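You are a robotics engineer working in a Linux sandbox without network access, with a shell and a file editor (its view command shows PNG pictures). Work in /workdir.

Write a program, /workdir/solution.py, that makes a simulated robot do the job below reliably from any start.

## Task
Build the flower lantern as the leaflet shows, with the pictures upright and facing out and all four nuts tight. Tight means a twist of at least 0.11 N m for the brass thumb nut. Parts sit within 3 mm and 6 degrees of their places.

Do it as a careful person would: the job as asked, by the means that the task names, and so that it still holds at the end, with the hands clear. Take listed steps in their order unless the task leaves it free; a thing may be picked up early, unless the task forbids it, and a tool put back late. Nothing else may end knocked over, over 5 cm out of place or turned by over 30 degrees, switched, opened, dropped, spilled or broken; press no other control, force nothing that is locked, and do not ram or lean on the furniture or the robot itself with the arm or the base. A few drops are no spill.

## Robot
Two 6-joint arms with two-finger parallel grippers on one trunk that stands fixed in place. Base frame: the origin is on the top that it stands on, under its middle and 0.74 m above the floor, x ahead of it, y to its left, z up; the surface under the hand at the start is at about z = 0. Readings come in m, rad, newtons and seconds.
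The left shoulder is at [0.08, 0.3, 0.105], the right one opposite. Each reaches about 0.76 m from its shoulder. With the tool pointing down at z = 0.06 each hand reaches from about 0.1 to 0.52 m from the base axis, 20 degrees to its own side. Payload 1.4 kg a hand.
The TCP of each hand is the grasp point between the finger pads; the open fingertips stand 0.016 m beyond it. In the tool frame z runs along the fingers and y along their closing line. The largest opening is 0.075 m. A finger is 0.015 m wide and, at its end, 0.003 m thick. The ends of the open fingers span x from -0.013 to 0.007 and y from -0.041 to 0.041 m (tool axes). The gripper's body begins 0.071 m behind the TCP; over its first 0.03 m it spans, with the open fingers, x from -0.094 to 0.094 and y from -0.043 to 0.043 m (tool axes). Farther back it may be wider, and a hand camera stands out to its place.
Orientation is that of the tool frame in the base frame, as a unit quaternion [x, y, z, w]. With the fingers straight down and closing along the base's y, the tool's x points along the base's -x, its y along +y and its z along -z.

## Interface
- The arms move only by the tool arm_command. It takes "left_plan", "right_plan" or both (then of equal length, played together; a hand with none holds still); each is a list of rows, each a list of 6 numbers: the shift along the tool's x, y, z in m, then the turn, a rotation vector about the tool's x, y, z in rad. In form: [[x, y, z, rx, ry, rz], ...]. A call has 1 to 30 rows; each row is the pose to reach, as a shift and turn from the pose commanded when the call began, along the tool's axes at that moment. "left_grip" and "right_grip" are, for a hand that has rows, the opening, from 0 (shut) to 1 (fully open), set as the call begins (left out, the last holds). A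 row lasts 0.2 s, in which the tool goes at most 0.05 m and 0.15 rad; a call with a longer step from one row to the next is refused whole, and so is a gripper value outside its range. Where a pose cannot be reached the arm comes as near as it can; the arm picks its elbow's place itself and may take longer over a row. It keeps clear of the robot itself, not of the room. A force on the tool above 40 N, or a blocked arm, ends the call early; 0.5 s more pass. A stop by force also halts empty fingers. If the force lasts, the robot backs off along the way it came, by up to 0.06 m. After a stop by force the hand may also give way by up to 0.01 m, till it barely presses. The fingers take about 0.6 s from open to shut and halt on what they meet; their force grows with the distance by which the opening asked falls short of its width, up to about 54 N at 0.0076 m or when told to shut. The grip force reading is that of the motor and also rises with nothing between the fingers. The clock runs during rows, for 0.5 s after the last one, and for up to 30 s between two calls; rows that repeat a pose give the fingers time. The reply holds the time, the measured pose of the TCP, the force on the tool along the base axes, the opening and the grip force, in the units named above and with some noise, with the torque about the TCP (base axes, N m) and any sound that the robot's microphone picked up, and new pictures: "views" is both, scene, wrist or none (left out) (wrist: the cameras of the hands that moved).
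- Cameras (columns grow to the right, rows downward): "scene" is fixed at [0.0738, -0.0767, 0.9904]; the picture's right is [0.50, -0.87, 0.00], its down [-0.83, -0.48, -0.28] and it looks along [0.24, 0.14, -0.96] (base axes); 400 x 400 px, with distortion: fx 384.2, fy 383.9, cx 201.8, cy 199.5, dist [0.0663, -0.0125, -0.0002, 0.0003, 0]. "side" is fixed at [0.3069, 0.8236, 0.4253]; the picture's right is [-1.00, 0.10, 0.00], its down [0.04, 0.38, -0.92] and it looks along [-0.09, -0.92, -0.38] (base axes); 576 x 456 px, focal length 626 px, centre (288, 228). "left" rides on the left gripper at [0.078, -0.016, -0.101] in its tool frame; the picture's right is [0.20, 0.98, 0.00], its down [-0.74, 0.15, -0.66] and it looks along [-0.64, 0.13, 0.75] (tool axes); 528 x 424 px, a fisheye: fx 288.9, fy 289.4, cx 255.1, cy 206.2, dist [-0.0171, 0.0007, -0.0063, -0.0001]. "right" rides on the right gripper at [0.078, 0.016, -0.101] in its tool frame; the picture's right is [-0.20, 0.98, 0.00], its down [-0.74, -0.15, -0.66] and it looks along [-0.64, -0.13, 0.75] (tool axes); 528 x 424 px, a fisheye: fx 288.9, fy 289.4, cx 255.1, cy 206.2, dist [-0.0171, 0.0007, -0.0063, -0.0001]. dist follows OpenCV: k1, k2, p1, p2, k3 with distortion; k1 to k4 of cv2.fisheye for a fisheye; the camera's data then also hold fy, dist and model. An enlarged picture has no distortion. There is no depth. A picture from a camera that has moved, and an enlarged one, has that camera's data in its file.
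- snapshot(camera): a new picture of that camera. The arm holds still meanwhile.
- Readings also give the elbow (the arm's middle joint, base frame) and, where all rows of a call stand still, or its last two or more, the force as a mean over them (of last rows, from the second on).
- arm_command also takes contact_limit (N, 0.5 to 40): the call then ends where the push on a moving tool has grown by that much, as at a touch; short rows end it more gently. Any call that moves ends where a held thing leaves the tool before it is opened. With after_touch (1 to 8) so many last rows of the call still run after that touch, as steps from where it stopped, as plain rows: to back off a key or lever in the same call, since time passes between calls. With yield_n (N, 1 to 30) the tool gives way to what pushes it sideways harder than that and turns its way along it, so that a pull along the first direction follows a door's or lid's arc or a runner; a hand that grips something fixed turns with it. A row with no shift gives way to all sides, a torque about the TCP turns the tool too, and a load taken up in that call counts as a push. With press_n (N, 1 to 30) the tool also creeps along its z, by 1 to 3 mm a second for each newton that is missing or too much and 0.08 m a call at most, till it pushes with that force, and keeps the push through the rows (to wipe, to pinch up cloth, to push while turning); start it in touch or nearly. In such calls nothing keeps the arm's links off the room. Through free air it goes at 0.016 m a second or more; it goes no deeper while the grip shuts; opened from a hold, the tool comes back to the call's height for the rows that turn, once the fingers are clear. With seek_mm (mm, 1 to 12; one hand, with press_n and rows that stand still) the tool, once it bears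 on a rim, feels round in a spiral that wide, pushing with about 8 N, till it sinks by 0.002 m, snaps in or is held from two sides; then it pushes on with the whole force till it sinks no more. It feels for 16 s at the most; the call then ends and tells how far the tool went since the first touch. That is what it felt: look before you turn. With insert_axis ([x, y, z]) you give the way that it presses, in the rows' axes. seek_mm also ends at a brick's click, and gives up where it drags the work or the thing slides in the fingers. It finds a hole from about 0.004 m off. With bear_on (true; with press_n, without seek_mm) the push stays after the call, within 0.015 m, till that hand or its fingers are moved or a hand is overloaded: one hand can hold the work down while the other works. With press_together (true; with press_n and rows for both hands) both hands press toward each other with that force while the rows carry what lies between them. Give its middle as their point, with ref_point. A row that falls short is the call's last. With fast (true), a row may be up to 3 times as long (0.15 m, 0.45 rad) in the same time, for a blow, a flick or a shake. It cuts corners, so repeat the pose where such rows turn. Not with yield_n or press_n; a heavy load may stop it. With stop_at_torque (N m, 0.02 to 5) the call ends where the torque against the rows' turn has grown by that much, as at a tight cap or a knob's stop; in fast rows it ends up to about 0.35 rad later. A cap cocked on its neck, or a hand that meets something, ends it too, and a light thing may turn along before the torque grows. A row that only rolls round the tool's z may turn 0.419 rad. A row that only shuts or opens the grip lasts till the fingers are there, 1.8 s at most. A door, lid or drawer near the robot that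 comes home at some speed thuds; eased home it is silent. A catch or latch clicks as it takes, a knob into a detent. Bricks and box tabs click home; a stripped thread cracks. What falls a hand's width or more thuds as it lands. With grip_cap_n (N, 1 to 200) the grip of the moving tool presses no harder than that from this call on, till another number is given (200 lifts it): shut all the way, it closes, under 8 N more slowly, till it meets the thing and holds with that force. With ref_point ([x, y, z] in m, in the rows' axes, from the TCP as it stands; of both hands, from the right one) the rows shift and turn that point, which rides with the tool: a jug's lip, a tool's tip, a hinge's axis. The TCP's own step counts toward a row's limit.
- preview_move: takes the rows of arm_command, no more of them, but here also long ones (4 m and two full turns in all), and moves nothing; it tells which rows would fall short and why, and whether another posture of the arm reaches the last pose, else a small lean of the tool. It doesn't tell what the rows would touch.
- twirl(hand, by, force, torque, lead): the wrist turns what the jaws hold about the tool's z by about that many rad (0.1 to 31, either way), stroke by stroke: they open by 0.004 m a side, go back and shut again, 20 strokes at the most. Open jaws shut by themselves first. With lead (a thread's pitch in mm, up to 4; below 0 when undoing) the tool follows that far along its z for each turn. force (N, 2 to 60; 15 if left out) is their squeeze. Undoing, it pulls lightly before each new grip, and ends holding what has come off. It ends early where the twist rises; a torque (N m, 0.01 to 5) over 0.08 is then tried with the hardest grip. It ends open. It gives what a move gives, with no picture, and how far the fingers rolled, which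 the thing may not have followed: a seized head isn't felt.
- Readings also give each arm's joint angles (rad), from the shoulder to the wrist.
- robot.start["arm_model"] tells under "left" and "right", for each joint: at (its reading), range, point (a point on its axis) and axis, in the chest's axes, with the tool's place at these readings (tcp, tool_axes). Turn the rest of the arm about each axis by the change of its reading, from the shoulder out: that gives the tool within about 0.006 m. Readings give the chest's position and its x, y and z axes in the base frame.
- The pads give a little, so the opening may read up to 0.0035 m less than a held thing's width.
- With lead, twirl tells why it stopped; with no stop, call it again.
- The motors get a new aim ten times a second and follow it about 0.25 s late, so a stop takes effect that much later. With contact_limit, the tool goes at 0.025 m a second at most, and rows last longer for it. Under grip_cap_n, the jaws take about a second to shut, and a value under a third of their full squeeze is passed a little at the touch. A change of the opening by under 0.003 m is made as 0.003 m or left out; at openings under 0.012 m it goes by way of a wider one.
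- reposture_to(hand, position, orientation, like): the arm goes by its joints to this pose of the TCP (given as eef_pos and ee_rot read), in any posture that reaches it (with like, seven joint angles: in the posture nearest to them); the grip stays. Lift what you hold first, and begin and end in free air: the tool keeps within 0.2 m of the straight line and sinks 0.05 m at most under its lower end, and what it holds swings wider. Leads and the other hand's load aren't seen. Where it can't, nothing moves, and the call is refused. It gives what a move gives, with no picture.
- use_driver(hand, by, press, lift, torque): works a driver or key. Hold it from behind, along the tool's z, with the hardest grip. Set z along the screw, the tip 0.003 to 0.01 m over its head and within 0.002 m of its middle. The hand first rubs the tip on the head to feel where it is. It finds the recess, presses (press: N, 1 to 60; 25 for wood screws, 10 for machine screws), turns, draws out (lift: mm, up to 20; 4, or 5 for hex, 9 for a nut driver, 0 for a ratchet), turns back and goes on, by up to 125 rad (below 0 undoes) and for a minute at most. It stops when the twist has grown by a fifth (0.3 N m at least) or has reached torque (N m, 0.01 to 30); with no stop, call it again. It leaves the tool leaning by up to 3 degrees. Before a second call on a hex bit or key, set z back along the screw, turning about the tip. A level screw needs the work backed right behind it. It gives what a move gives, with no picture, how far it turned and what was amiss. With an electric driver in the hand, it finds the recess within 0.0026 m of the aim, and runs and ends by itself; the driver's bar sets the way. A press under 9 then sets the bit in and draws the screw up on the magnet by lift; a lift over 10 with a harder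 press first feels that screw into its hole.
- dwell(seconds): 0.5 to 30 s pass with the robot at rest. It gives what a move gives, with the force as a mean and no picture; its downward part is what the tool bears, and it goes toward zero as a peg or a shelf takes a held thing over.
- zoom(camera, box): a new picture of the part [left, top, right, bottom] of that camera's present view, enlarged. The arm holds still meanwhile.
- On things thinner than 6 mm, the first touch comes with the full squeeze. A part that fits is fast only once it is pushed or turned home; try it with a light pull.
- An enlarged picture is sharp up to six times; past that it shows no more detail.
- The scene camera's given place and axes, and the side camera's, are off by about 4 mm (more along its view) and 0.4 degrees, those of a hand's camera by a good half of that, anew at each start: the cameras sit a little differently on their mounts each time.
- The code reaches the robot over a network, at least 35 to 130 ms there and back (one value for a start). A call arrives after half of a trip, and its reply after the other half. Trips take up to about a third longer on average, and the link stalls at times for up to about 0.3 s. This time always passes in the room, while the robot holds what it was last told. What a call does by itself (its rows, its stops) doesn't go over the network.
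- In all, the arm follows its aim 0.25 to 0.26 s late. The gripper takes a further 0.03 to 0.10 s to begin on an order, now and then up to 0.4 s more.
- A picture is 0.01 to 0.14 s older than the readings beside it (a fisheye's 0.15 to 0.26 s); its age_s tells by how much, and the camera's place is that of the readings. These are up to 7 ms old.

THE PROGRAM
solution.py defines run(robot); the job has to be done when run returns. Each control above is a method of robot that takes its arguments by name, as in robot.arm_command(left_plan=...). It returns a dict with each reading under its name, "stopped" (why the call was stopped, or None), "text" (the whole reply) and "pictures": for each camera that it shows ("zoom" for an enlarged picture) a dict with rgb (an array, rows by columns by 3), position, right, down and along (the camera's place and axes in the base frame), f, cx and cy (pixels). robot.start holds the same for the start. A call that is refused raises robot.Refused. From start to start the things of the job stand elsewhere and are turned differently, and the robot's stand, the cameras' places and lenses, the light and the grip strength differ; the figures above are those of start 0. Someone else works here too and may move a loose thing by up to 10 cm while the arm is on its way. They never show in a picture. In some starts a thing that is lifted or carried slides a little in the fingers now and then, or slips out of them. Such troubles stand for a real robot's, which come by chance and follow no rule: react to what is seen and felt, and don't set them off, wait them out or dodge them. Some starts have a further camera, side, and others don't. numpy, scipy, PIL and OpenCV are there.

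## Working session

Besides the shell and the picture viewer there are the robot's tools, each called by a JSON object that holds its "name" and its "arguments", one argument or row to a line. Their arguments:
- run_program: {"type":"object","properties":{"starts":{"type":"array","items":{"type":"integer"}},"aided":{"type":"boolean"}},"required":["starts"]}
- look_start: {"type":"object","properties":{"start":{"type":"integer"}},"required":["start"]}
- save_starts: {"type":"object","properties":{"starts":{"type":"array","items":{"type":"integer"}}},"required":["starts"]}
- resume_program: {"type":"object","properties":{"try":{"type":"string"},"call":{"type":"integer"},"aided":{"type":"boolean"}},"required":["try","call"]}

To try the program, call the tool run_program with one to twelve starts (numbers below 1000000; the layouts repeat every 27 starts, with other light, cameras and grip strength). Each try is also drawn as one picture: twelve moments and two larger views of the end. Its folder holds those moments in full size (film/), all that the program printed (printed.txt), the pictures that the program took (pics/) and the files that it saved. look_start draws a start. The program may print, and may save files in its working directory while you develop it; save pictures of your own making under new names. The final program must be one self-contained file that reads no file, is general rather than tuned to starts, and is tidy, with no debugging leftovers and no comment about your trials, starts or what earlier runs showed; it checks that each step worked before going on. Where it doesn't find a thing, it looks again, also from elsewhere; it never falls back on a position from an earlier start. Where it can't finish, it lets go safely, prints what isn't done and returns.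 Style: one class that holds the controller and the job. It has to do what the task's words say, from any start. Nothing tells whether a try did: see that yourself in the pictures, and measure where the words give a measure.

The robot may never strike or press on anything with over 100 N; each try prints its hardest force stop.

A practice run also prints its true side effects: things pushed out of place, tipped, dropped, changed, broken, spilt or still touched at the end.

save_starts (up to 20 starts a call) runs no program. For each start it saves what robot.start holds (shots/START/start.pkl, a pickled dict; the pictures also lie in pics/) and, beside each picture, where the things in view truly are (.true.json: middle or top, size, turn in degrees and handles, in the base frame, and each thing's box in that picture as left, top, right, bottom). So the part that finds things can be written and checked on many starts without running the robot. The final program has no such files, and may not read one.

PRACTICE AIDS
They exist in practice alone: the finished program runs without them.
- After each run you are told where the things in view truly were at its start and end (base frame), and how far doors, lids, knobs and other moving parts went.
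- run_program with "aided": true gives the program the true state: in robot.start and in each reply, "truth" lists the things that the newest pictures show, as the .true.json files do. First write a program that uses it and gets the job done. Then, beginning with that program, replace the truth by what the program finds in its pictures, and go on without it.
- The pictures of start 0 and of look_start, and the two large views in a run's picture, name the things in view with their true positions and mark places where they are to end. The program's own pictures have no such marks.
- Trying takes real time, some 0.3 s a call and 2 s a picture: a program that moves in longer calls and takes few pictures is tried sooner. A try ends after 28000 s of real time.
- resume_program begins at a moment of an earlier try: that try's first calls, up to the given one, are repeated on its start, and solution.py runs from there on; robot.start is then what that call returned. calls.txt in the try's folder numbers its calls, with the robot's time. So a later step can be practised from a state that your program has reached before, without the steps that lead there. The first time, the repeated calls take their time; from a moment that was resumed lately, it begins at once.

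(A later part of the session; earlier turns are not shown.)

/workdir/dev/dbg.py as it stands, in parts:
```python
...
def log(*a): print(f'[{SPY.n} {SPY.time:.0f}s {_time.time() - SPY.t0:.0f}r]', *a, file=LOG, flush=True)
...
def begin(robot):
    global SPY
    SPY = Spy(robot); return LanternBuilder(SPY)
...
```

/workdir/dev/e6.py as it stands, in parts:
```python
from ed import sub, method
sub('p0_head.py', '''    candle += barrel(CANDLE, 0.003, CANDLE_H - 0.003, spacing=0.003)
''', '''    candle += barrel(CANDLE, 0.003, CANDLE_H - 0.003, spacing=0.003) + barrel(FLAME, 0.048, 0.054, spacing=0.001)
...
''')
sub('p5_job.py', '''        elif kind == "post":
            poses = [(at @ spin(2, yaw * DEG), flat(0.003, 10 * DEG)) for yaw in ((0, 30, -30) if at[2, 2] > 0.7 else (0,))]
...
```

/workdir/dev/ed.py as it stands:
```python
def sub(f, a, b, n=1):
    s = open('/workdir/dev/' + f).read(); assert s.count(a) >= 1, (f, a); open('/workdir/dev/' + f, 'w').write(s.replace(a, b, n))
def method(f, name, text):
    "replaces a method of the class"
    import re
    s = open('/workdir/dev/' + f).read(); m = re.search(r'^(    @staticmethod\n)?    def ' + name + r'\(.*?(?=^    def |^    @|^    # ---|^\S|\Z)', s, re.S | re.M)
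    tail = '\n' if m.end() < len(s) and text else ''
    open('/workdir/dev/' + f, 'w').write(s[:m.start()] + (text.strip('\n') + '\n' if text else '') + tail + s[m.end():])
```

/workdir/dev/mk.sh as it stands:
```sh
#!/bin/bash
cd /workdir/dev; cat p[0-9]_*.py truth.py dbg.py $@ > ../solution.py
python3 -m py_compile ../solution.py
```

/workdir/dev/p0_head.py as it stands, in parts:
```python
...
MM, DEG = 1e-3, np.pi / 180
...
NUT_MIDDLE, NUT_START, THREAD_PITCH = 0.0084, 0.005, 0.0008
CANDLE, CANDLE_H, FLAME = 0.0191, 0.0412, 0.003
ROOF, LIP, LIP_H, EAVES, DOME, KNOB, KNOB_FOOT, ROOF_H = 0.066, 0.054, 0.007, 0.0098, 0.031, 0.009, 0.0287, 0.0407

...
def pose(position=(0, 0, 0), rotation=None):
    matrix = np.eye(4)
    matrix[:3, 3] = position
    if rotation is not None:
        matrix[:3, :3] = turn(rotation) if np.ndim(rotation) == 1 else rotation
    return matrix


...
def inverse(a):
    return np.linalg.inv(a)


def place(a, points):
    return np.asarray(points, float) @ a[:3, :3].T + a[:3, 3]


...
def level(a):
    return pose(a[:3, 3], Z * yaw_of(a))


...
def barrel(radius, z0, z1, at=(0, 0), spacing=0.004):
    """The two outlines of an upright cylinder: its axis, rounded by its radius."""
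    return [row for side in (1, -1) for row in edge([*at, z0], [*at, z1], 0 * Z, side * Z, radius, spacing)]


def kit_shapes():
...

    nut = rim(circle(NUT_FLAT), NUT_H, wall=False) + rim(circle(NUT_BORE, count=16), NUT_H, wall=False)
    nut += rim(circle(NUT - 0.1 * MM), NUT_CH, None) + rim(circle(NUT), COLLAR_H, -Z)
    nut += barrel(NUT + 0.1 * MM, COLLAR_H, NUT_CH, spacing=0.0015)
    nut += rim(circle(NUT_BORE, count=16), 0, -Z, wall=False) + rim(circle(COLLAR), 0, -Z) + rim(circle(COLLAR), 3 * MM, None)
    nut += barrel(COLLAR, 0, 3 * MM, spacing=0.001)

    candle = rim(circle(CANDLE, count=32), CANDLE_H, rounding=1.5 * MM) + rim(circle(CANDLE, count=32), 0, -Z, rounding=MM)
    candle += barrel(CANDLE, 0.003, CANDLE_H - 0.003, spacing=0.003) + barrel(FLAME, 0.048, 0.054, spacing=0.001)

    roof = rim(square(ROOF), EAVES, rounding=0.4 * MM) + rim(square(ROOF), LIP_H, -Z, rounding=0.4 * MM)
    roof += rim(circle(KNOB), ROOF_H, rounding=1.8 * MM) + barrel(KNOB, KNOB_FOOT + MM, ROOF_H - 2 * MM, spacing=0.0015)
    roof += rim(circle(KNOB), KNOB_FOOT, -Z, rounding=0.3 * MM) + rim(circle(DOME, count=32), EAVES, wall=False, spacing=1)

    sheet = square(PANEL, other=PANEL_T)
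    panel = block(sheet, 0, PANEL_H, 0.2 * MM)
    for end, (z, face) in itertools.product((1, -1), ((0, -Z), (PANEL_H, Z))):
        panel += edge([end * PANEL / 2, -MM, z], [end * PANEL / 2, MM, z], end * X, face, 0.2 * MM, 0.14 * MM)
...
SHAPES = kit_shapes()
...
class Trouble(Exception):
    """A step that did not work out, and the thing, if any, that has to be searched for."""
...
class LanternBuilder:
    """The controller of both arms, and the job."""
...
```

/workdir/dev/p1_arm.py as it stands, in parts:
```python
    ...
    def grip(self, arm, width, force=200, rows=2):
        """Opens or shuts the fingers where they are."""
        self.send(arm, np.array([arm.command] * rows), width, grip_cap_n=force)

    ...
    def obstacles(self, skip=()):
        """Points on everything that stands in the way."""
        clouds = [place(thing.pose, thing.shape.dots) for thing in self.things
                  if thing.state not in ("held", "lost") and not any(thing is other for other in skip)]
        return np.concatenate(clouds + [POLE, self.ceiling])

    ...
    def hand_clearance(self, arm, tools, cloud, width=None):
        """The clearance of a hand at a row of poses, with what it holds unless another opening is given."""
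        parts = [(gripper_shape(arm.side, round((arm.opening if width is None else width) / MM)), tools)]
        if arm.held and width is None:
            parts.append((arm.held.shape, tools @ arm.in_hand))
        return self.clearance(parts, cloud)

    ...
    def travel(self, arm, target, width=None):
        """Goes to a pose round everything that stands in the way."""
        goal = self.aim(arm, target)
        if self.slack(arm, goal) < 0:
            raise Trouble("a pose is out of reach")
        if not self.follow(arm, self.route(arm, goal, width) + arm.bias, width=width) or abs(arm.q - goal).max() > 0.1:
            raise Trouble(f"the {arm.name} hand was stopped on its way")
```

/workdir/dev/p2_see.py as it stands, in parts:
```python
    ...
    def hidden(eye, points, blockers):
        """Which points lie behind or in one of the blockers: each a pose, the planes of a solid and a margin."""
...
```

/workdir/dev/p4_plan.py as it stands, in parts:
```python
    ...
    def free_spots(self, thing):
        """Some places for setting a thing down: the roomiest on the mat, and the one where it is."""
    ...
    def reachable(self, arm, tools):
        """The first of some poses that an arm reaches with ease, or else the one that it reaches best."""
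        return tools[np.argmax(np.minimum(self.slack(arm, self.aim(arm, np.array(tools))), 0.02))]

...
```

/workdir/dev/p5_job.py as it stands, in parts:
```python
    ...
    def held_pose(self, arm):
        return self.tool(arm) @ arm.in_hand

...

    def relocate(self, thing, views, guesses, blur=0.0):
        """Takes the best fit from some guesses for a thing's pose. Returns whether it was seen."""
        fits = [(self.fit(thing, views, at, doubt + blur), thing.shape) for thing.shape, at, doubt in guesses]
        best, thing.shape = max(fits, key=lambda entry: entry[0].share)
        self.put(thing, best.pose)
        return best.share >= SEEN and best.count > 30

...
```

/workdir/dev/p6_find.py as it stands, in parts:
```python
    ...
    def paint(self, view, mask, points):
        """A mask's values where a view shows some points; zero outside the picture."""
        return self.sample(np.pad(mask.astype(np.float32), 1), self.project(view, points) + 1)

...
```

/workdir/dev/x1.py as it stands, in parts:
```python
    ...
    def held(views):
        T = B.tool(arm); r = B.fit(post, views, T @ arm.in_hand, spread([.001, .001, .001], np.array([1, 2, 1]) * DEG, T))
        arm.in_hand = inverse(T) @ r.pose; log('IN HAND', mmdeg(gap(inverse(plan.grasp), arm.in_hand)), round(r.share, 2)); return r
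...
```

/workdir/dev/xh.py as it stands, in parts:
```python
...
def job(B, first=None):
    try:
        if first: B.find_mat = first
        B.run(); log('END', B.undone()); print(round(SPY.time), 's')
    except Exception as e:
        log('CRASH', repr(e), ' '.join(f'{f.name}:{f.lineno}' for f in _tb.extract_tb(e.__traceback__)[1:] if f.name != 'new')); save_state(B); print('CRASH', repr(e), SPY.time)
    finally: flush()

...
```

```bash
cd /workdir/dev && cat p2_see.py
```

```text
    # ------------------------------------------------------------------ cameras

    @staticmethod
    def make_view(camera, picture):
        u, _, vt = np.linalg.svd(np.array([picture["right"], picture["down"], picture["along"]], float).T)
        read = pose(picture["position"], u @ vt)
        rgb = cv2.GaussianBlur(np.asarray(picture["rgb"], np.float32), (0, 0), 0.8)
        return Record(camera=camera, rgb=rgb, read=read, pose=read, model=picture.get("model"),
                      dist=picture.get("dist"), f=np.array([picture["f"], picture.get("fy", picture["f"])]),
                      c=np.array([picture["cx"], picture["cy"]]) - 0.5, size=np.array(rgb.shape[1::-1]),
                      fields={}, hand=[])

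    @staticmethod
    def project(view, points):
        p = (np.asarray(points, float) - view.pose[:3, 3]) @ view.pose[:3, :3]
        if view.model == "fisheye":
            angle = np.arctan2(np.linalg.norm(p[..., :2], axis=-1), p[..., 2])[..., None]
            return unit(p[..., :2]) * angle * (1 + view.dist[0] * angle ** 2) * view.f + view.c
        flat = p[..., :2] / np.maximum(p[..., 2:], 1e-4)
        if view.model:
            flat = flat * (1 + view.dist[0] * np.minimum((flat ** 2).sum(-1, keepdims=True), 1))
        return flat * view.f + view.c

    @staticmethod
    def rays(view, pixels):
        """The directions, in the camera's axes, of pixels of an enlarged picture."""
        flat = (np.asarray(pixels, float) - view.c) / view.f
        return unit(np.concatenate([flat, np.ones_like(flat[..., :1])], -1))

    def on_level(self, view, pixels, z):
        rays = self.rays(view, pixels) @ view.pose[:3, :3].T
        return view.pose[:3, 3] + rays * (z - view.pose[2, 3]) / np.minimum(rays[..., 2:], -1e-3)

    @staticmethod
    def sample(image, pixels):
        pixels = np.asarray(pixels, np.float32)
        return cv2.remap(image, pixels if pixels.ndim == 3 else pixels[None], None, cv2.INTER_LINEAR,
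                         borderMode=cv2.BORDER_REPLICATE)

    @staticmethod
    def is_green(rgb):
        r, g, b = np.moveaxis(rgb + 4, -1, 0)
        return (g > 1.2 * r) & (g > 1.02 * b) & (b > 0.85 * r)

    # ------------------------------------------------------------------ a camera's place, from the mat's grid

    def grid_points(self, view):
        """Rays to points on the grid's lines, and for each the mat's axis that its line crosses."""
        green = self.is_green(cv2.GaussianBlur(view.rgb, (0, 0), 1.0))
        green = cv2.erode(green.astype(np.uint8), np.ones((5, 5), np.uint8), borderValue=0)
        rows, columns = np.nonzero(green[::6, ::6])
        pixels, axes = [np.zeros((0, 2))], [np.zeros(0, int)]
        seen = place(inverse(self.mat), self.on_level(view, np.c_[columns, rows] * 6, MAT_TOP))[:, :2]
        seen = seen[(abs(seen) < MAT_HALF + 0.03).all(1)]
        if len(seen) > 30 and np.ptp(seen, axis=0).min() > 0.01:
            grey, step = np.log(view.rgb.sum(-1) + 20), 0.4 * MM
            for axis in (0, 1):
                def pixel(a, b):
                    return self.project(view, self.mat[:3, 3] + a[..., None] * self.mat[:3, axis]
                                        + b[..., None] * self.mat[:3, 1 - axis]).astype(np.float32)
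                across = np.arange(seen[:, axis].min(), seen[:, axis].max(), step)
                along = np.arange(seen[:, 1 - axis].min(), seen[:, 1 - axis].max(), MM)
                flat = pixel(*np.meshgrid(across, along))
                free = cv2.erode(cv2.remap(green, flat, None, cv2.INTER_NEAREST), np.ones((7, 11), np.uint8),
                                 borderValue=0)[::4] > 0
                level = cv2.blur(self.sample(grey, flat), (1, 7))[::4]
                level = ndimage.gaussian_filter1d(level, 1.3, axis=1)
                left, right = level - np.roll(level, 4, 1), level - np.roll(level, -4, 1)
                ridge = left + right
                i, j = np.nonzero((free & (np.minimum(left, right) > 0.012)
                                   & (ridge == cv2.dilate(ridge, np.ones((1, 41), np.uint8))))[:, 1:-1])
                a, b, c = ridge[i, j], ridge[i, j + 1], ridge[i, j + 2]
                pixels.append(pixel(across[j + 1] + 0.5 * step * (a - c) / np.minimum(a - 2 * b + c, -1e-6), along[::4][i]))
                axes.append(np.full(len(i), axis))
        return self.rays(view, np.concatenate(pixels)), np.concatenate(axes)

    def grid_misfit(self, camera, rays, axes):
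        """How far each grid point lies from its line, the change of that with the camera's pose, and its range."""
        directions, across = rays @ camera[:3, :3].T, self.mat[:3, :3].T[axes]
        reach = directions * (camera[2, 3] - MAT_TOP) / np.maximum(-directions[:, 2:], 1e-3)
        coordinate = ((camera[:3, 3] + reach - self.mat[:3, 3]) * across).sum(1) + axes * PITCH / 2
        index = np.floor(coordinate / PITCH)
        odd = np.where(axes == 0, np.isin(index, ODD_LINES[0]), np.isin(index, ODD_LINES[1]))
        slope = across - np.outer((directions * across).sum(1) / np.minimum(directions[:, 2], -1e-3), Z)
        return (coordinate - (index + 0.5) * PITCH + (odd - 0.5) * 0.48 * MM, np.c_[slope, np.cross(reach, slope)],
                np.linalg.norm(reach, axis=1) * np.linalg.norm(slope, axis=1))

    def fit_grid(self, view, prior):
        """The camera's pose that puts the grid points on the lines, with its information matrix; or None."""
        rays, axes = self.grid_points(view)
        if min(np.sum(axes == 0), np.sum(axes == 1)) < 8 or len(axes) < 40:
            return None
        some = self.rng.permutation(len(axes))[:240]
        count = int(np.clip(2e7 * np.trace(prior[3:, 3:]) - 200, 1, 12000))
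        steps = self.rng.normal(size=(count, 6)) @ np.linalg.cholesky(prior).T
        steps[0] = 0
        turned = Rotation.from_rotvec(steps[:, 3:]).as_matrix().transpose(0, 2, 1)
        directions = (rays[some] @ view.pose[:3, :3].T @ turned @ self.mat[:3, :3]).astype(np.float32)
        phase = (directions[:, np.arange(len(some)), axes[some]] / np.maximum(-directions[..., 2], 0.05)
                 * (view.pose[2, 3] + steps[:, 2:3] - MAT_TOP).astype(np.float32) * np.float32(2 * np.pi / PITCH))
        member = np.eye(2)[axes[some]]
        order = np.argsort(-np.hypot(np.cos(phase) @ member, np.sin(phase) @ member).sum(1))
        best, hold = None, np.linalg.inv(prior) / 25
        for step in steps[order[:4]]:
            camera = nudge(view.pose, step)
            wave = np.exp(2j * np.pi * self.grid_misfit(camera, rays, axes)[0] / PITCH) @ np.eye(2)[axes]
            camera[:3, 3] -= self.mat[:3, :2] @ np.angle(wave) * PITCH / (2 * np.pi)
            for width in np.array([3, 2, 1.5, 1, 0.7, 0.5, 0.4, 0.3, 0.3]) * MM:
                misfit, slope, distance = self.grid_misfit(camera, rays, axes)
                noise = np.hypot(0.25 * distance / view.f[0], 0.05 * MM)
                weight = (1 + (misfit / np.maximum(width, 2 * noise)) ** 2) ** -2 / noise ** 2
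                information = slope.T @ (slope * weight[:, None])
                camera = nudge(camera, -np.linalg.solve(information + hold, slope.T @ (weight * misfit)))
            share = np.mean(abs(misfit) < np.minimum(3 * noise, 1.2 * MM))
            if share > 0.6 and (best is None or share > best.share):
                best = Record(pose=camera, information=information / 4, share=share)
        if best:
            lines = np.round((best.pose[:3, 3] - view.pose[:3, 3]) @ self.mat[:3, :2] / PITCH)
            best.pose[:3, 3] -= self.mat[:3, :2] @ lines * PITCH
        return best

    # ------------------------------------------------------------------ a part's place, from its edges

    @staticmethod
    def hidden(eye, points, blockers):
        """Which points lie behind or in one of the blockers: each a pose, the planes of a solid and a margin."""
        covered = np.zeros(len(points), bool)
        for at, planes, margin in blockers:
            normals = planes[:, :3] @ at[:3, :3].T
            start = normals @ (eye - at[:3, 3]) + planes[:, 3] - margin
            rate = (points - eye) @ normals.T + 1e-12
            cut = -start / rate
            enter, leave = np.where(rate < 0, cut, 0).max(1), np.where(rate > 0, cut, 9).min(1)
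            covered |= (enter < leave) & (leave > 0) & (enter < 1 - 2.5 * MM / np.linalg.norm(points - eye, axis=1))
        return covered

    def outline(self, view, edges, at, blockers=None):
        """A shape's edge samples in a view: which show, their pixels, normals and motion with the pose."""
        eye, axes = view.pose[:3, 3], at[:3, :3].T
        points, along, face_a, face_b = place(at, edges[:, :3]), *(edges[:, i:i + 3] @ axes for i in (3, 6, 9))
        sight = eye - points
        sees_a, sees_b = [(unit(sight) * face).sum(1) for face in (face_a, face_b)]
        is_barrel, outward = ~edges[:, 6:9].any(1), unit(np.cross(along, sight))
        sign = np.where(is_barrel, edges[:, 11], np.sign((outward * (face_a + face_b)).sum(1)))
        bulge = np.where((~is_barrel & (np.minimum(sees_a, sees_b) > 0))[:, None], unit(face_a + face_b), outward * sign[:, None])
        points = points + edges[:, 12:] * (bulge - (face_a + face_b) * ~is_barrel[:, None])
        pixels = self.project(view, points)
        local = (points - eye) @ view.pose[:3, :3]
        depth = np.maximum(local[:, 2], 1e-3)
        shift = (view.pose[:3, :2].T - (local[:, :2] / depth[:, None])[..., None] * view.pose[:3, 2]) * (view.f[0] / depth)[:, None, None]
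        tangent = (shift @ along[..., None])[..., 0]
        scale = view.f[0] / depth
        shows = ((is_barrel | (np.maximum(sees_a, sees_b) > 0.1)) & (depth > 0.02) & (np.linalg.norm(tangent, axis=1) > 0.25 * scale)
                 & (pixels > 3).all(1) & (pixels < view.size - 4).all(1))
        if blockers and shows.any():
            shows[shows] = ~self.hidden(eye, points[shows], blockers)
        return Record(shows=shows, points=points, pixels=pixels, normals=unit(tangent[:, ::-1] * [1, -1]), scale=scale,
                      motion=np.concatenate([shift, np.cross((points - at[:3, 3])[:, None], shift)], -1))

    @staticmethod
    def edge_field(view, blur):
        """Thin edges as vectors of twice their direction, blurred so that a clear edge still peaks at about 1."""
        if 0 not in view.fields:
            dx, dy = [cv2.Sobel(view.rgb, cv2.CV_32F, i, 1 - i) / 8 for i in (1, 0)]
            tensor = cv2.GaussianBlur(np.dstack([(dx * dx - dy * dy).sum(-1), (2 * dx * dy).sum(-1)]), (0, 0), 0.8)
            size = np.sqrt(np.hypot(tensor[..., 0], tensor[..., 1])) + 1e-6
            angle = 0.5 * np.arctan2(tensor[..., 1], tensor[..., 0])
            here = np.dstack(np.meshgrid(*[np.arange(n, dtype=np.float32) for n in view.size]))
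            across = np.dstack([np.cos(angle), np.sin(angle)])
            crest = np.all([size >= cv2.remap(size, here + s * across, None, cv2.INTER_LINEAR) for s in (1, -1)], axis=0)
            view.grain = float(np.median(size))
            floor = 3.5 * view.grain + 0.008 * view.rgb.sum(-1)
            view.fields[0] = tensor * (crest / (size ** 2 + floor ** 2))[..., None]
        if blur not in view.fields:
            field = cv2.GaussianBlur(view.fields[0], (0, 0), blur) * 2.5 * blur
            view.fields[blur] = field / np.maximum(np.hypot(field[..., :1], field[..., 1:]), 1)
        return view.fields[blur]

    def search(self, views, edges, at, prior, blockers):
        """The pose within the prior whose edges meet the most edges in the pictures, by annealed sampling."""
        root, seen = np.linalg.cholesky(prior), []
        for view, blocking in zip(views, blockers):
            trace = self.outline(view, edges, at, blocking)
            some = self.rng.permutation(np.flatnonzero(trace.shows))[:220]
            if len(some) > 5:
                (nx, ny), motion = trace.normals[some].T, trace.motion[some] @ root
                seen.append((view, trace.pixels[some], motion, np.c_[nx * nx - ny * ny, 2 * nx * ny].astype(np.float32),
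                             np.sqrt((motion ** 2).sum((1, 2)).mean())))
        if not seen:
            return at
        kept, width, widest = np.zeros((1, 6)), 1.3, max(entry[4] for entry in seen)
        while True:
            count = 1500 if len(kept) == 1 else 500
            draws = np.r_[kept, kept[self.rng.integers(len(kept), size=count)] + width * self.rng.normal(size=(count, 6))]
            score = 0
            for view, pixels, motion, double, extent in seen:
                field = self.edge_field(view, min((1.2, 2.0, 3.5, 6.0), key=lambda b: abs(b - 0.25 * width * extent)))
                moved = pixels + (draws @ motion.reshape(-1, 6).T).reshape(len(draws), -1, 2)
                score = score + np.maximum((self.sample(field, moved) * double).sum(-1), 0).sum(1)
            score = score / sum(len(entry[1]) for entry in seen) - 0.004 * (draws ** 2).sum(1)
            kept, width = draws[np.argsort(-score)[:25]], width * 0.55
            if width * widest < 1.0:
                return nudge(at, root @ kept[0])

    def match(self, view, trace, reach):
        """For the samples that show: the offset in pixels to the nearest clear edge, and how clear it is."""
        self.edge_field(view, 0)
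        pixels, normals = trace.pixels[trace.shows], trace.normals[trace.shows]
        offsets = np.arange(-reach - 2, reach + 2.1, 0.5)
        track = pixels[:, None] + offsets[:, None] * normals[:, None]
        rows = [self.sample(view.rgb, track + s * normals[:, None, ::-1] * [1, -1]) for s in (-1.5, 0, 1.5)]
        profile = sum(rows) / 3
        across = np.linalg.norm(profile[:, 3:] - profile[:, :-3], axis=-1) / 1.5
        along = np.linalg.norm(rows[0] - rows[2], axis=-1)[:, 2:-1] / 3
        floor = 2.5 * view.grain + 0.005 * profile.sum(-1)[:, 2:-1]
        clear = (across ** 2 / (across ** 2 + floor ** 2) * (across > 1.5 * along))[:, 1:-1]
        a, b, c = across[:, :-2], across[:, 1:-1], across[:, 2:]
        where = offsets[2:-3] + 0.25 + 0.25 * (a - c) / np.minimum(a - 2 * b + c, -1e-6)
        peak = (b >= a) & (b > c) & (b > 0.25 * b.max(1, keepdims=True))
        pick = np.arange(len(b)), np.argmax(peak * clear * np.exp(-0.5 * np.minimum((where / reach) ** 2, 50)), axis=1)
        return np.clip(where[pick], -20, 20), (peak * clear)[pick]

    def fit(self, thing, views, mean, prior):
        """Fits a thing's edges in the pictures, within a prior round a pose: its pose and the share of edges that were met."""
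        def blockers(at):
            return [others + [(at, planes, -0.8 * MM) for planes in thing.shape.solids] + view.hand for view in views]

        edges, others, hold = thing.shape.edges, self.blockers(thing), np.linalg.inv(prior)
        at = self.search(views, edges, mean, prior, blockers(mean))
        showing = [self.outline(view, edges, at, blocking).shows for view, blocking in zip(views, blockers(at))]
        for reach in (4.0, 3.0, 2.5, 2.0, 2.0, 2.0):
            information, pull, met = hold.copy(), hold @ gap(at, mean), [np.zeros(0)]
            for view, shows in zip(views, showing):
                trace = self.outline(view, edges, at)
                trace.shows &= shows
                if trace.shows.any():
                    offset, clear = self.match(view, trace, reach)
                    noise = np.hypot(0.35, 0.08 * MM * trace.scale[trace.shows])
                    weight = clear ** 2 / (1 + (offset / (0.75 * reach * noise)) ** 2) ** 2 / (2 * noise) ** 2
                    slope = (trace.normals[trace.shows, None] @ trace.motion[trace.shows])[:, 0]
                    information += slope.T @ (slope * weight[:, None])
                    pull += slope.T @ (weight * offset)
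                    met.append((clear > 0.4) & (abs(offset) < 0.4 + 1.6 * noise))
            at = nudge(at, np.linalg.solve(information, pull))
        met = np.concatenate(met)
        return Record(pose=at, count=len(met), share=met.sum() / max(len(met), 12))
```

View /workdir/m.png

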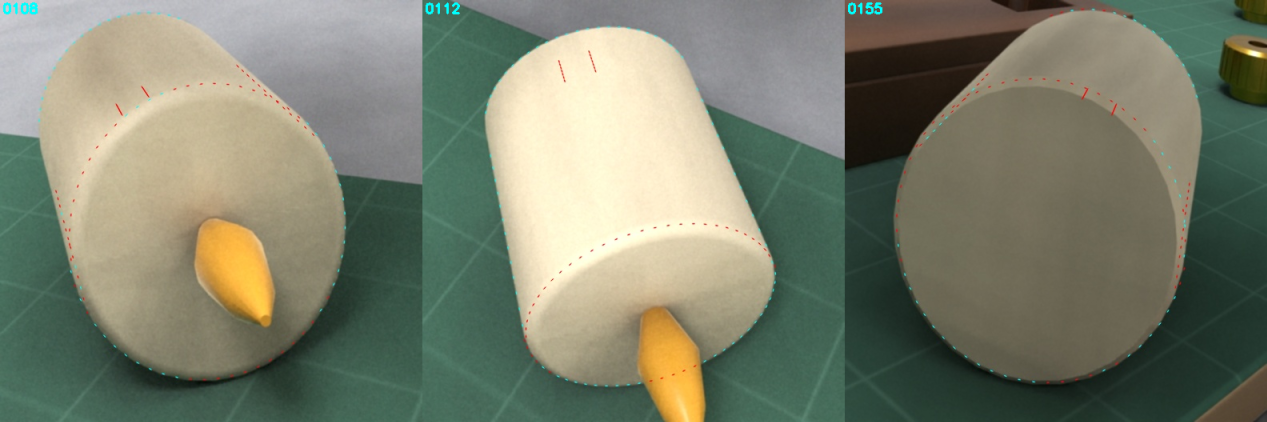

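```bash
cd /workdir/dev && cat > e7.py <<'EOF'
from ed import sub, method
sub('p0_head.py', ' + barrel(FLAME, 0.048, 0.054, spacing=0.001)\n', '\n')
sub('p0_head.py', 'CANDLE, CANDLE_H, FLAME = 0.0191, 0.0412, 0.003\n', 'CANDLE, CANDLE_H, FLAME = 0.0191, 0.0412, np.outer(np.linspace(0.045, 0.055, 6), Z)\n')
sub('p5_job.py', '''        best, thing.shape = max(fits, key=lambda entry: entry[0].share)
''', '''        best, thing.shape = max(fits, key=lambda entry: entry[0].share + (
            0.2 * self.flame_met(views, entry[0].pose) if thing.kind == "candle" else 0))
''')
sub('p5_job.py', '''    def relocate(self''', '''    def flame_met(self, views, at):
        """How well pictures bear out the orange of the flame of a candle at some pose, from -1 to 1."""
        flame, wax = place(at, FLAME), [(at, SHAPES["candle"].solids[0], 0.0)]
        return sum(np.mean((2 * self.paint(view, view.rgb[..., 0] > 2 * view.rgb[..., 2], flame) - 1)
                           * ~self.hidden(view.pose[:3, 3], flame, wax)) / len(views) for view in views)

    def relocate(self''')
EOF
python3 e7.py; cat > x12.py <<'EOF'
DROPS = {}
def _drop(old=LanternBuilder.insert):
    def new(B, arm, seat):
        kind = arm.held.kind
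        if kind in DROPS:
            tilt = DROPS.pop(kind) * DEG
            spot = B.free_spots(arm.held)[1:]
            at = level(B.held_pose(arm)); opts = [pose(s[:3, 3] + Z * .05, at[:3, :3]) @ inverse(arm.in_hand) @ pose(rotation=Y * tilt * sg) for s in sorted(spot[:8], key=lambda s: np.linalg.norm((s - at)[:3, 3])) for sg in (1, -1)]
            opts = [o for o in opts if B.hand_clearance(arm, o[None], B.obstacles()) > .01]
            B.travel(arm, B.reachable(arm, opts)); log('DROP', kind)
            B.grip(arm, .075); B.grip(arm, 0, rows=4); raise Trouble('dropped for a test')
        return old(B, arm, seat)
    LanternBuilder.insert = new
_drop()
def run(robot):
    global VERBOSE
    VERBOSE = 2
    if _os.getcwd().endswith(('170', '189')): DROPS.update(candle=55, frame=0)
    job(begin(robot))
EOF
./mk.sh xh.py x12.py
```

```text
(no output)
```

{"name": "run_program", "arguments": {
  "starts": [170,189,145,149,163,168],
  "aided": true
}}

```text
start 170: the program ran to its end; ended at 1386 s after 999 calls; force stops 0; side effects: none; picture: runs/034_start170/film.png
truly, at the start (base frame, m): lantern base middle [0.367, -0.249, 0.077], turned -93.0 degrees; battery candle middle [0.36, -0.505, 0.04], turned 123.0 degrees; grooved corner post middle [0.271, -0.12, 0.06], turned -91.0 degrees; grooved corner post middle [0.335, -0.121, 0.06], turned -91.0 degrees; grooved corner post middle [0.399, -0.122, 0.06], turned -91.0 degrees; grooved corner post middle [0.463, -0.123, 0.06], turned -91.0 degrees; flower panel middle [0.275, -0.02, 0.056], turned -91.0 degrees; flower panel middle [0.339, -0.021, 0.056], turned -91.0 degrees; flower panel middle [0.403, -0.022, 0.056], turned -91.0 degrees; flower panel middle [0.467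, -0.023, 0.056], turned -91.0 degrees; lantern top frame middle [0.453, -0.398, 0.022], turned -95.0 degrees; lantern roof middle [0.257, -0.57, 0.027], turned 24.0 degrees; brass thumb nut middle [0.477, -0.299, 0.016], turned -75.0 degrees; brass thumb nut middle [0.328, -0.435, 0.016], turned -109.0 degrees; brass thumb nut middle [0.285, -0.352, 0.016], turned 59.0 degrees; brass thumb nut middle [0.227, -0.447, 0.016], turned -155.0 degrees
truly, at the end (base frame, m): lantern base middle [0.343, -0.224, 0.077], turned 33.0 degrees; battery candle middle [0.342, -0.224, 0.056], turned -154.0 degrees; grooved corner post middle [0.406, -0.237, 0.076], turned 33.0 degrees; grooved corner post middle [0.356, -0.161, 0.076], turned 33.0 degrees; grooved corner post middle [0.281, -0.211, 0.076], turned 33.0 degrees; grooved corner post middle [0.33, -0.287, 0.076], turned 35.0 degrees; flower panel middle [0.305, -0.248, 0.079], turned -57.0 degrees; flower panel middle [0.367, -0.263, 0.079], turned 34.0 degrees; flower panel middle [0.38, -0.199, 0.079], turned 124.0 degrees; flower panel middle [0.318, -0.186, 0.079], turned -146.0 degrees; lantern top frame middle [0.343, -0.224, 0.131], turned 33.0 degrees; lantern roof middle [0.343, -0.224, 0.148], turned 123.0 degrees; brass thumb nut middle [0.405, -0.237, 0.142], turned -152.0 degrees; brass thumb nut middle [0.33, -0.287, 0.142], turned -90.0 degrees; brass thumb nut middle [0.281, -0.212, 0.142], turned 101.0 degrees; brass thumb nut middle [0.356, -0.162, 0.142], turned -98.0 degrees
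Trying again: dropped for a test
Trying again: dropped for a test
Trying again: the nut is not where it was
The lantern is built.
1386 s

start 189: the program ran to its end; ended at 1256 s after 908 calls; force stops 0; side effects: none; picture: runs/034_start189/film.png
truly, at the start (base frame, m): lantern base middle [0.346, 0.104, 0.077], turned -176.0 degrees; battery candle middle [0.256, -0.071, 0.04], turned -7.0 degrees; grooved corner post middle [0.219, 0.225, 0.06], turned -90.0 degrees; grooved corner post middle [0.283, 0.225, 0.06], turned -90.0 degrees; grooved corner post middle [0.347, 0.225, 0.06], turned -90.0 degrees; grooved corner post middle [0.411, 0.225, 0.06], turned -90.0 degrees; flower panel middle [0.222, 0.325, 0.056], turned -90.0 degrees; flower panel middle [0.286, 0.325, 0.056], turned -90.0 degrees; flower panel middle [0.35, 0.325, 0.056], turned -90.0 degrees; flower panel middle [0.414, 0.325, 0.056], turned -90.0 degrees; lantern top frame middle [0.375, -0.06, 0.022], turned -90.0 degrees; lantern roof middle [0.087, -0.068, 0.021], turned -180.0 degrees; brass thumb nut middle [0.444, 0.078, 0.016], turned 75.0 degrees; brass thumb nut middle [0.271, -0.149, 0.016], turned 145.0 degrees; brass thumb nut middle [0.211, -0.01, 0.016], turned 90.0 degrees; brass thumb nut middle [0.224, -0.163, 0.016], turned 119.0 degrees
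truly, at the end (base frame, m): lantern base middle [0.301, 0.122, 0.077], turned -123.0 degrees; battery candle middle [0.302, 0.122, 0.056], turned -26.0 degrees; grooved corner post middle [0.315, 0.059, 0.076], turned -33.0 degrees; grooved corner post middle [0.288, 0.184, 0.076], turned -33.0 degrees; grooved corner post middle [0.238, 0.108, 0.076], turned -33.0 degrees; grooved corner post middle [0.363, 0.135, 0.076], turned -31.0 degrees; flower panel middle [0.263, 0.146, 0.079], turned -123.0 degrees; flower panel middle [0.278, 0.084, 0.079], turned -32.0 degrees; flower panel middle [0.339, 0.097, 0.079], turned 57.0 degrees; flower panel middle [0.326, 0.159, 0.079], turned 147.0 degrees; lantern top frame middle [0.301, 0.121, 0.131], turned -33.0 degrees; lantern roof middle [0.301, 0.122, 0.148], turned -123.0 degrees; brass thumb nut middle [0.363, 0.135, 0.142], turned 95.0 degrees; brass thumb nut middle [0.314, 0.059, 0.142], turned 132.0 degrees; brass thumb nut middle [0.287, 0.184, 0.142], turned 101.0 degrees; brass thumb nut middle [0.239, 0.108, 0.142], turned 137.0 degrees
Trying again: dropped for a test
Trying again: the candle is not where it was
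Trying again: the candle is not where it was
Trying again: the candle is not where it was
Trying again: dropped for a test
The lantern is built.
1256 s

start 145: the program ran to its end; ended at 1221 s after 835 calls; force stops 0; side effects: none; picture: runs/034_start145/film.png
truly, at the start (base frame, m): lantern base middle [0.365, -0.251, 0.077], turned -90.0 degrees; battery candle middle [0.379, -0.523, 0.04], turned 61.0 degrees; grooved corner post middle [0.269, -0.125, 0.06], turned -90.0 degrees; grooved corner post middle [0.333, -0.125, 0.06], turned -90.0 degrees; grooved corner post middle [0.397, -0.125, 0.06], turned -90.0 degrees; grooved corner post middle [0.461, -0.125, 0.06], turned -90.0 degrees; flower panel middle [0.272, -0.025, 0.056], turned -90.0 degrees; flower panel middle [0.336, -0.025, 0.056], turned -90.0 degrees; flower panel middle [0.4, -0.025, 0.056], turned -90.0 degrees; flower panel middle [0.464, -0.025, 0.056], turned -90.0 degrees; lantern top frame middle [0.46, -0.406, 0.022], turned 79.0 degrees; lantern roof middle [0.284, -0.474, 0.03], turned -177.0 degrees; brass thumb nut middle [0.472, -0.276, 0.016], turned 97.0 degrees; brass thumb nut middle [0.33, -0.398, 0.016], turned -172.0 degrees; brass thumb nut middle [0.274, -0.362, 0.016], turned 144.0 degrees; brass thumb nut middle [0.193, -0.534, 0.007], turned 62.0 degrees
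truly, at the end (base frame, m): lantern base middle [0.323, -0.231, 0.077], turned 27.0 degrees; battery candle middle [0.323, -0.231, 0.056], turned 164.0 degrees; grooved corner post middle [0.384, -0.251, 0.076], turned 27.0 degrees; grooved corner post middle [0.342, -0.171, 0.076], turned 27.0 degrees; grooved corner post middle [0.303, -0.292, 0.076], turned 27.0 degrees; grooved corner post middle [0.262, -0.212, 0.076], turned 27.0 degrees; flower panel middle [0.283, -0.251, 0.079], turned -63.0 degrees; flower panel middle [0.344, -0.271, 0.079], turned 26.0 degrees; flower panel middle [0.364, -0.211, 0.079], turned 118.0 degrees; flower panel middle [0.302, -0.191, 0.079], turned -153.0 degrees; lantern top frame middle [0.323, -0.231, 0.131], turned 117.0 degrees; lantern roof middle [0.323, -0.231, 0.148], turned -153.0 degrees; brass thumb nut middle [0.304, -0.292, 0.142], turned 60.0 degrees; brass thumb nut middle [0.384, -0.251, 0.142], turned 180.0 degrees; brass thumb nut middle [0.263, -0.212, 0.142], turned -174.0 degrees; brass thumb nut middle [0.343, -0.171, 0.142], turned -142.0 degrees
The lantern is built.
1221 s

start 149: the program ran to its end; ended at 1232 s after 890 calls; force stops 0; side effects: none; picture: runs/034_start149/film.png
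truly, at the start (base frame, m): lantern base middle [0.444, -0.244, 0.077], turned -84.0 degrees; battery candle middle [0.375, -0.507, 0.04], turned 6.0 degrees; grooved corner post middle [0.281, -0.124, 0.06], turned -91.0 degrees; grooved corner post middle [0.345, -0.125, 0.06], turned -91.0 degrees; grooved corner post middle [0.409, -0.126, 0.06], turned -91.0 degrees; grooved corner post middle [0.473, -0.127, 0.06], turned -91.0 degrees; flower panel middle [0.285, -0.024, 0.056], turned -91.0 degrees; flower panel middle [0.349, -0.025, 0.056], turned -91.0 degrees; flower panel middle [0.413, -0.026, 0.056], turned -91.0 degrees; flower panel middle [0.477, -0.027, 0.056], turned -91.0 degrees; lantern top frame middle [0.432, -0.411, 0.022], turned -91.0 degrees; lantern roof middle [0.283, -0.532, 0.03], turned 5.0 degrees; brass thumb nut middle [0.328, -0.216, 0.016], turned 43.0 degrees; brass thumb nut middle [0.32, -0.411, 0.016], turned 89.0 degrees; brass thumb nut middle [0.269, -0.358, 0.016], turned 89.0 degrees; brass thumb nut middle [0.189, -0.492, 0.007], turned -26.0 degrees
truly, at the end (base frame, m): lantern base middle [0.434, -0.258, 0.077], turned -28.0 degrees; battery candle middle [0.433, -0.259, 0.056], turned 69.0 degrees; grooved corner post middle [0.453, -0.319, 0.076], turned -29.0 degrees; grooved corner post middle [0.372, -0.276, 0.076], turned -28.0 degrees; grooved corner post middle [0.496, -0.24, 0.076], turned -28.0 degrees; grooved corner post middle [0.416, -0.197, 0.076], turned -28.0 degrees; flower panel middle [0.394, -0.237, 0.079], turned -118.0 degrees; flower panel middle [0.412, -0.298, 0.079], turned -28.0 degrees; flower panel middle [0.474, -0.28, 0.079], turned 62.0 degrees; flower panel middle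 [0.455, -0.219, 0.079], turned 152.0 degrees; lantern top frame middle [0.433, -0.258, 0.131], turned -119.0 degrees; lantern roof middle [0.434, -0.258, 0.148], turned 62.0 degrees; brass thumb nut middle [0.373, -0.277, 0.142], turned -43.0 degrees; brass thumb nut middle [0.495, -0.24, 0.142], turned 89.0 degrees; brass thumb nut middle [0.452, -0.319, 0.142], turned 57.0 degrees; brass thumb nut middle [0.416, -0.197, 0.142], turned -22.0 degrees
Trying again: the lantern is not where it was
The lantern is built.
1232 s

start 163: the program ran to its end; ended at 1343 s after 1009 calls; force stops 0; side effects: none; picture: runs/034_start163/film.png
truly, at the start (base frame, m): lantern base middle [0.434, -0.241, 0.077], turned 109.0 degrees; battery candle middle [0.488, -0.535, 0.04], turned -152.0 degrees; grooved corner post middle [0.269, -0.125, 0.06], turned -90.0 degrees; grooved corner post middle [0.333, -0.125, 0.06], turned -90.0 degrees; grooved corner post middle [0.397, -0.125, 0.06], turned -90.0 degrees; grooved corner post middle [0.461, -0.125, 0.06], turned -90.0 degrees; flower panel middle [0.272, -0.025, 0.056], turned -90.0 degrees; flower panel middle [0.336, -0.025, 0.056], turned -90.0 degrees; flower panel middle [0.4, -0.025, 0.056], turned -90.0 degrees; flower panel middle [0.464, -0.025, 0.056], turned -90.0 degrees; lantern top frame middle [0.425, -0.41, 0.022], turned -90.0 degrees; lantern roof middle [0.157, -0.559, 0.021], turned 1.0 degrees; brass thumb nut middle [0.366, -0.499, 0.016], turned 36.0 degrees; brass thumb nut middle [0.319, -0.28, 0.016], turned -49.0 degrees; brass thumb nut middle [0.261, -0.36, 0.016], turned 90.0 degrees; brass thumb nut middle [0.154, -0.432, 0.007], turned -19.0 degrees
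truly, at the end (base frame, m): lantern base middle [0.353, -0.22, 0.077], turned -151.0 degrees; battery candle middle [0.354, -0.22, 0.056], turned -46.0 degrees; grooved corner post middle [0.336, -0.282, 0.076], turned 30.0 degrees; grooved corner post middle [0.415, -0.237, 0.076], turned 29.0 degrees; grooved corner post middle [0.292, -0.202, 0.076], turned 29.0 degrees; grooved corner post middle [0.371, -0.159, 0.076], turned 29.0 degrees; flower panel middle [0.314, -0.242, 0.079], turned -62.0 degrees; flower panel middle [0.375, -0.26, 0.079], turned 29.0 degrees; flower panel middle [0.394, -0.198, 0.079], turned 119.0 degrees; flower panel middle [0.331, -0.18, 0.079], turned -151.0 degrees; lantern top frame middle [0.354, -0.22, 0.131], turned -61.0 degrees; lantern roof middle [0.354, -0.221, 0.148], turned 118.0 degrees; brass thumb nut middle [0.415, -0.238, 0.142], turned 59.0 degrees; brass thumb nut middle [0.371, -0.159, 0.142], turned 8.0 degrees; brass thumb nut middle [0.336, -0.281, 0.142], turned 135.0 degrees; brass thumb nut middle [0.292, -0.203, 0.142], turned 72.0 degrees
The lantern is built.
1343 s

start 168: the program ran to its end; ended at 324 s after 238 calls; force stops 0; side effects: none; picture: runs/034_start168/film.png
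truly, at the start (base frame, m): lantern base middle [0.405, 0.124, 0.077], turned 5.0 degrees; battery candle middle [0.482, -0.166, 0.04], turned 151.0 degrees; grooved corner post middle [0.263, 0.22, 0.06], turned -90.0 degrees; grooved corner post middle [0.327, 0.221, 0.06], turned -90.0 degrees; grooved corner post middle [0.391, 0.221, 0.06], turned -90.0 degrees; grooved corner post middle [0.455, 0.222, 0.06], turned -90.0 degrees; flower panel middle [0.264, 0.32, 0.056], turned -90.0 degrees; flower panel middle [0.328, 0.321, 0.056], turned -90.0 degrees; flower panel middle [0.392, 0.321, 0.056], turned -90.0 degrees; flower panel middle [0.456, 0.322, 0.056], turned -90.0 degrees; lantern top frame middle [0.421, -0.063, 0.022], turned -90.0 degrees; lantern roof middle [0.232, -0.13, 0.03], turned 87.0 degrees; brass thumb nut middle [0.308, -0.014, 0.016], turned 90.0 degrees; brass thumb nut middle [0.312, 0.023, 0.016], turned -149.0 degrees; brass thumb nut middle [0.265, 0.023, 0.016], turned 132.0 degrees; brass thumb nut middle [0.283, -0.054, 0.016], turned -65.0 degrees
truly, at the end (base frame, m): lantern base middle [0.405, 0.125, 0.077], turned 5.0 degrees; battery candle middle [0.406, 0.125, 0.056], turned -174.0 degrees; grooved corner post middle [0.365, 0.076, 0.076], turned -85.0 degrees; grooved corner post middle [0.327, 0.221, 0.06], turned -90.0 degrees; grooved corner post middle [0.356, 0.166, 0.076], turned -85.0 degrees; grooved corner post middle [0.447, 0.173, 0.076], turned -85.0 degrees; flower panel middle [0.266, 0.32, 0.056], turned -90.0 degrees; flower panel middle [0.33, 0.321, 0.056], turned -90.0 degrees; flower panel middle [0.394, 0.321, 0.056], turned -90.0 degrees; flower panel middle [0.458, 0.322, 0.056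], turned -90.0 degrees; lantern top frame middle [0.421, -0.063, 0.022], turned -90.0 degrees; lantern roof middle [0.232, -0.13, 0.03], turned 87.0 degrees; brass thumb nut middle [0.308, -0.014, 0.016], turned 90.0 degrees; brass thumb nut middle [0.312, 0.023, 0.016], turned -149.0 degrees; brass thumb nut middle [0.265, 0.023, 0.016], turned 132.0 degrees; brass thumb nut middle [0.283, -0.054, 0.016], turned -65.0 degrees
Trying again: the right hand was stopped on its way
Trying again: no post can be brought to its place
Trying again: no post can be brought to its place
Trying again: no post can be brought to its place
Trying again: no post can be brought to its place
Trying again: no post can be brought to its place
Trying again: no post can be brought to its place
Trying again: no post can be brought to its place
Trying again: no post can be brought to its place
Trying again: no post can be brought to its place
Trying again: no post can be brought to its place
Trying again: no post can be brought to its place
Trying again: no post can be brought to its place
Giving up: the same step keeps failing
Not done: post, panel, frame, nut, roof
324 s
```

```bash
cd /workdir/runs; grep -v "   fit\|   grid" 034_start168/log.txt | awk -F'[][ ]' '$2>=150' | cut -c1-200 | head -70
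```

```text
[151 216s 461r] TOOK post opening 0.0178 [ 0.23 -0.01 -0.15]mm [ 0.14 -0.    0.24]deg
[151 216s 461r]    GRIPPED T[-2.5 -0.4  0.2] tilt 0.1/0
[155 220s 476r]    HELD [-0.32 -0.08  0.21]mm [ 0.02 -0.18  0.  ]deg T[-3.   0.3 -0.2] tilt 0.2/0
[155 220s 476r]    REL post [ -0.56   1.43 141.71]mm [-0.2   0.12  0.09]deg F [-1.8  1.5 -2.6]
[161 228s 490r]    lag -1.0 F [ 0.  -1.1  0. ]
[165 232s 508r]    HELD [-0.24 -0.02  0.17]mm [ 0.   -0.12 -0.01]deg T[-3.3 -0.3  0.5] tilt 0.1/0
[165 232s 508r]    REL post [-0.84 -0.04 10.57]mm [ 0.05  0.11 -0.24]deg F [ 0.6  0.5  0.1]
[169 238s 529r]    lag 0.4 F [ 0.1  0.3  2.4]
[171 238s 533r]    HELD [ 0.17 -0.06  0.11]mm [ 0.    0.05 -0.02]deg T[-3.4  0.3  0.1] tilt 0.2/0
[171 238s 533r]    REL post [-1.03  0.46  0.22]mm [-0.14  0.15  0.15]deg F [ 0.1  0.3  2.4]
[175 242s 544r]    SEATED post [-0.35  0.53  0.4 ]mm [ 0.1  -0.56 -0.24]deg
[175 242s 544r] STATE saved {'arm_command': 346, 'snapshot': 3, 'zoom': 87, 'reposture_to': 1} cpu 55
[175 242s 545r] == INSTALL post left at [ 452.15  221.08    8.93] lean 30 cost 1.2
[178 246s 551r] RELOCATED True post[ 452  221    9]t0 T[-3.5 -1.   0.2] tilt 0.0/0
[185 253s 563r] TOOK post opening 0.0178 [-2.91 -0.23 -1.49]mm [ 0.15 -0.51  0.18]deg
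[185 253s 563r]    GRIPPED T[-3.1 -1.4  0.4] tilt 0.1/0
[189 257s 576r]    HELD [-0.55 -0.01  0.28]mm [ 0.   -0.33 -0.01]deg T[-3.3 -0.6  0.4] tilt 0.5/0
[189 257s 576r]    REL post [ -1.16   1.62 148.43]mm [-0.24 -0.45 -0.17]deg F [-4.   2.6 -3.4]
[194 263s 588r]    lag -1.4 F [ 1.   0.1  0.5]
[198 268s 609r]    HELD [ 0.1  -0.02 -0.18]mm [-0.02  0.11  0.  ]deg T[-3.5 -0.9  0.3] tilt 0.9/1
[198 268s 609r]    REL post [-1.57  0.12  6.2 ]mm [ 0.5   0.76  0.23]deg F [ 3.4 -1.8  2.3]
[202 273s 623r]    lag 4.7 F [ 0.8 -1.1  3.8]
[205 275s 631r]    HELD [-0.3  -0.04  0.16]mm [-0.01 -0.14  0.  ]deg T[-3.3 -0.4  0. ] tilt 0.3/0
[205 275s 631r]    REL post [  0.01   0.05  14.07]mm [ 0.18  0.15 -0.26]deg F [-0.8  0.8 -1.1]
[207 278s 648r]    lag 4.8 F [ 0.7 -1.7  5.7]
[210 280s 657r]    HELD [-0.33 -0.03  0.16]mm [-0.01 -0.18  0.  ]deg T[-3.1 -1.   0.3] tilt 0.3/0
[210 280s 657r]    REL post [-0.54  0.45 12.32]mm [ 0.19  0.2  -0.38]deg F [ 0.7 -0.4 -0.8]
[216 287s 685r]    lag 2.2 F [-1.   0.3 -0.1]
[218 287s 691r]    HELD [ 0.31 -0.03 -0.26]mm [-0.02  0.19  0.01]deg T[-3.7 -1.2  0.4] tilt 0.4/0
[218 287s 691r]    REL post [ 0.09 -0.75  2.29]mm [-0.1   0.37 -0.07]deg F [-1.   0.3 -0.1]
[221 290s 704r]    HELD [ 0.32 -0.05 -0.26]mm [-0.02  0.23  0.  ]deg T[-3.2 -1.2  0.2] tilt 0.3/1
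[221 290s 704r]    REL post [-0.07 -0.56  0.17]mm [-0.01 -0.29  0.02]deg F [ 1.1 -1.   2.9]
[225 294s 714r]    SEATED post [ 0.21 -0.4   0.35]mm [ 0.18 -0.34 -0.24]deg
[225 294s 714r] STATE saved {'arm_command': 479, 'snapshot': 3, 'zoom': 114, 'reposture_to': 1} cpu 64
[225 294s 715r] TROUBLE no post can be brought to its place advance:1891
[226 298s 718r] STATE saved {'arm_command': 482, 'snapshot': 3, 'zoom': 114, 'reposture_to': 1} cpu 65
[226 298s 719r] TROUBLE no post can be brought to its place advance:1891
[227 300s 721r] STATE saved {'arm_command': 484, 'snapshot': 3, 'zoom': 114, 'reposture_to': 1} cpu 66
[227 300s 721r] TROUBLE no post can be brought to its place advance:1891
[228 301s 723r] STATE saved {'arm_command': 485, 'snapshot': 3, 'zoom': 114, 'reposture_to': 1} cpu 66
[228 301s 723r] TROUBLE no post can be brought to its place advance:1891
[229 303s 725r] STATE saved {'arm_command': 487, 'snapshot': 3, 'zoom': 114, 'reposture_to': 1} cpu 67
[229 303s 726r] TROUBLE no post can be brought to its place advance:1891
[230 305s 728r] STATE saved {'arm_command': 488, 'snapshot': 3, 'zoom': 114, 'reposture_to': 1} cpu 68
[230 305s 729r] TROUBLE no post can be brought to its place advance:1891
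[231 307s 731r] STATE saved {'arm_command': 490, 'snapshot': 3, 'zoom': 114, 'reposture_to': 1} cpu 69
[231 307s 732r] TROUBLE no post can be brought to its place advance:1891
[232 310s 734r] STATE saved {'arm_command': 492, 'snapshot': 3, 'zoom': 114, 'reposture_to': 1} cpu 70
[232 310s 735r] TROUBLE no post can be brought to its place advance:1891
[233 312s 737r] STATE saved {'arm_command': 494, 'snapshot': 3, 'zoom': 114, 'reposture_to': 1} cpu 71
[233 312s 737r] TROUBLE no post can be brought to its place advance:1891
[234 314s 739r] STATE saved {'arm_command': 495, 'snapshot': 3, 'zoom': 114, 'reposture_to': 1} cpu 72
[234 314s 740r] TROUBLE no post can be brought to its place advance:1891
[235 316s 743r] STATE saved {'arm_command': 498, 'snapshot': 3, 'zoom': 114, 'reposture_to': 1} cpu 73
[235 316s 744r] TROUBLE no post can be brought to its place advance:1891
[236 318s 746r] STATE saved {'arm_command': 500, 'snapshot': 3, 'zoom': 114, 'reposture_to': 1} cpu 74
[236 318s 747r] TROUBLE no post can be brought to its place advance:1891
[237 320s 749r] STATE saved {'arm_command': 502, 'snapshot': 3, 'zoom': 114, 'reposture_to': 1} cpu 75
[238 324s 753r] END ['post', 'panel', 'frame', 'nut', 'roof']
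```

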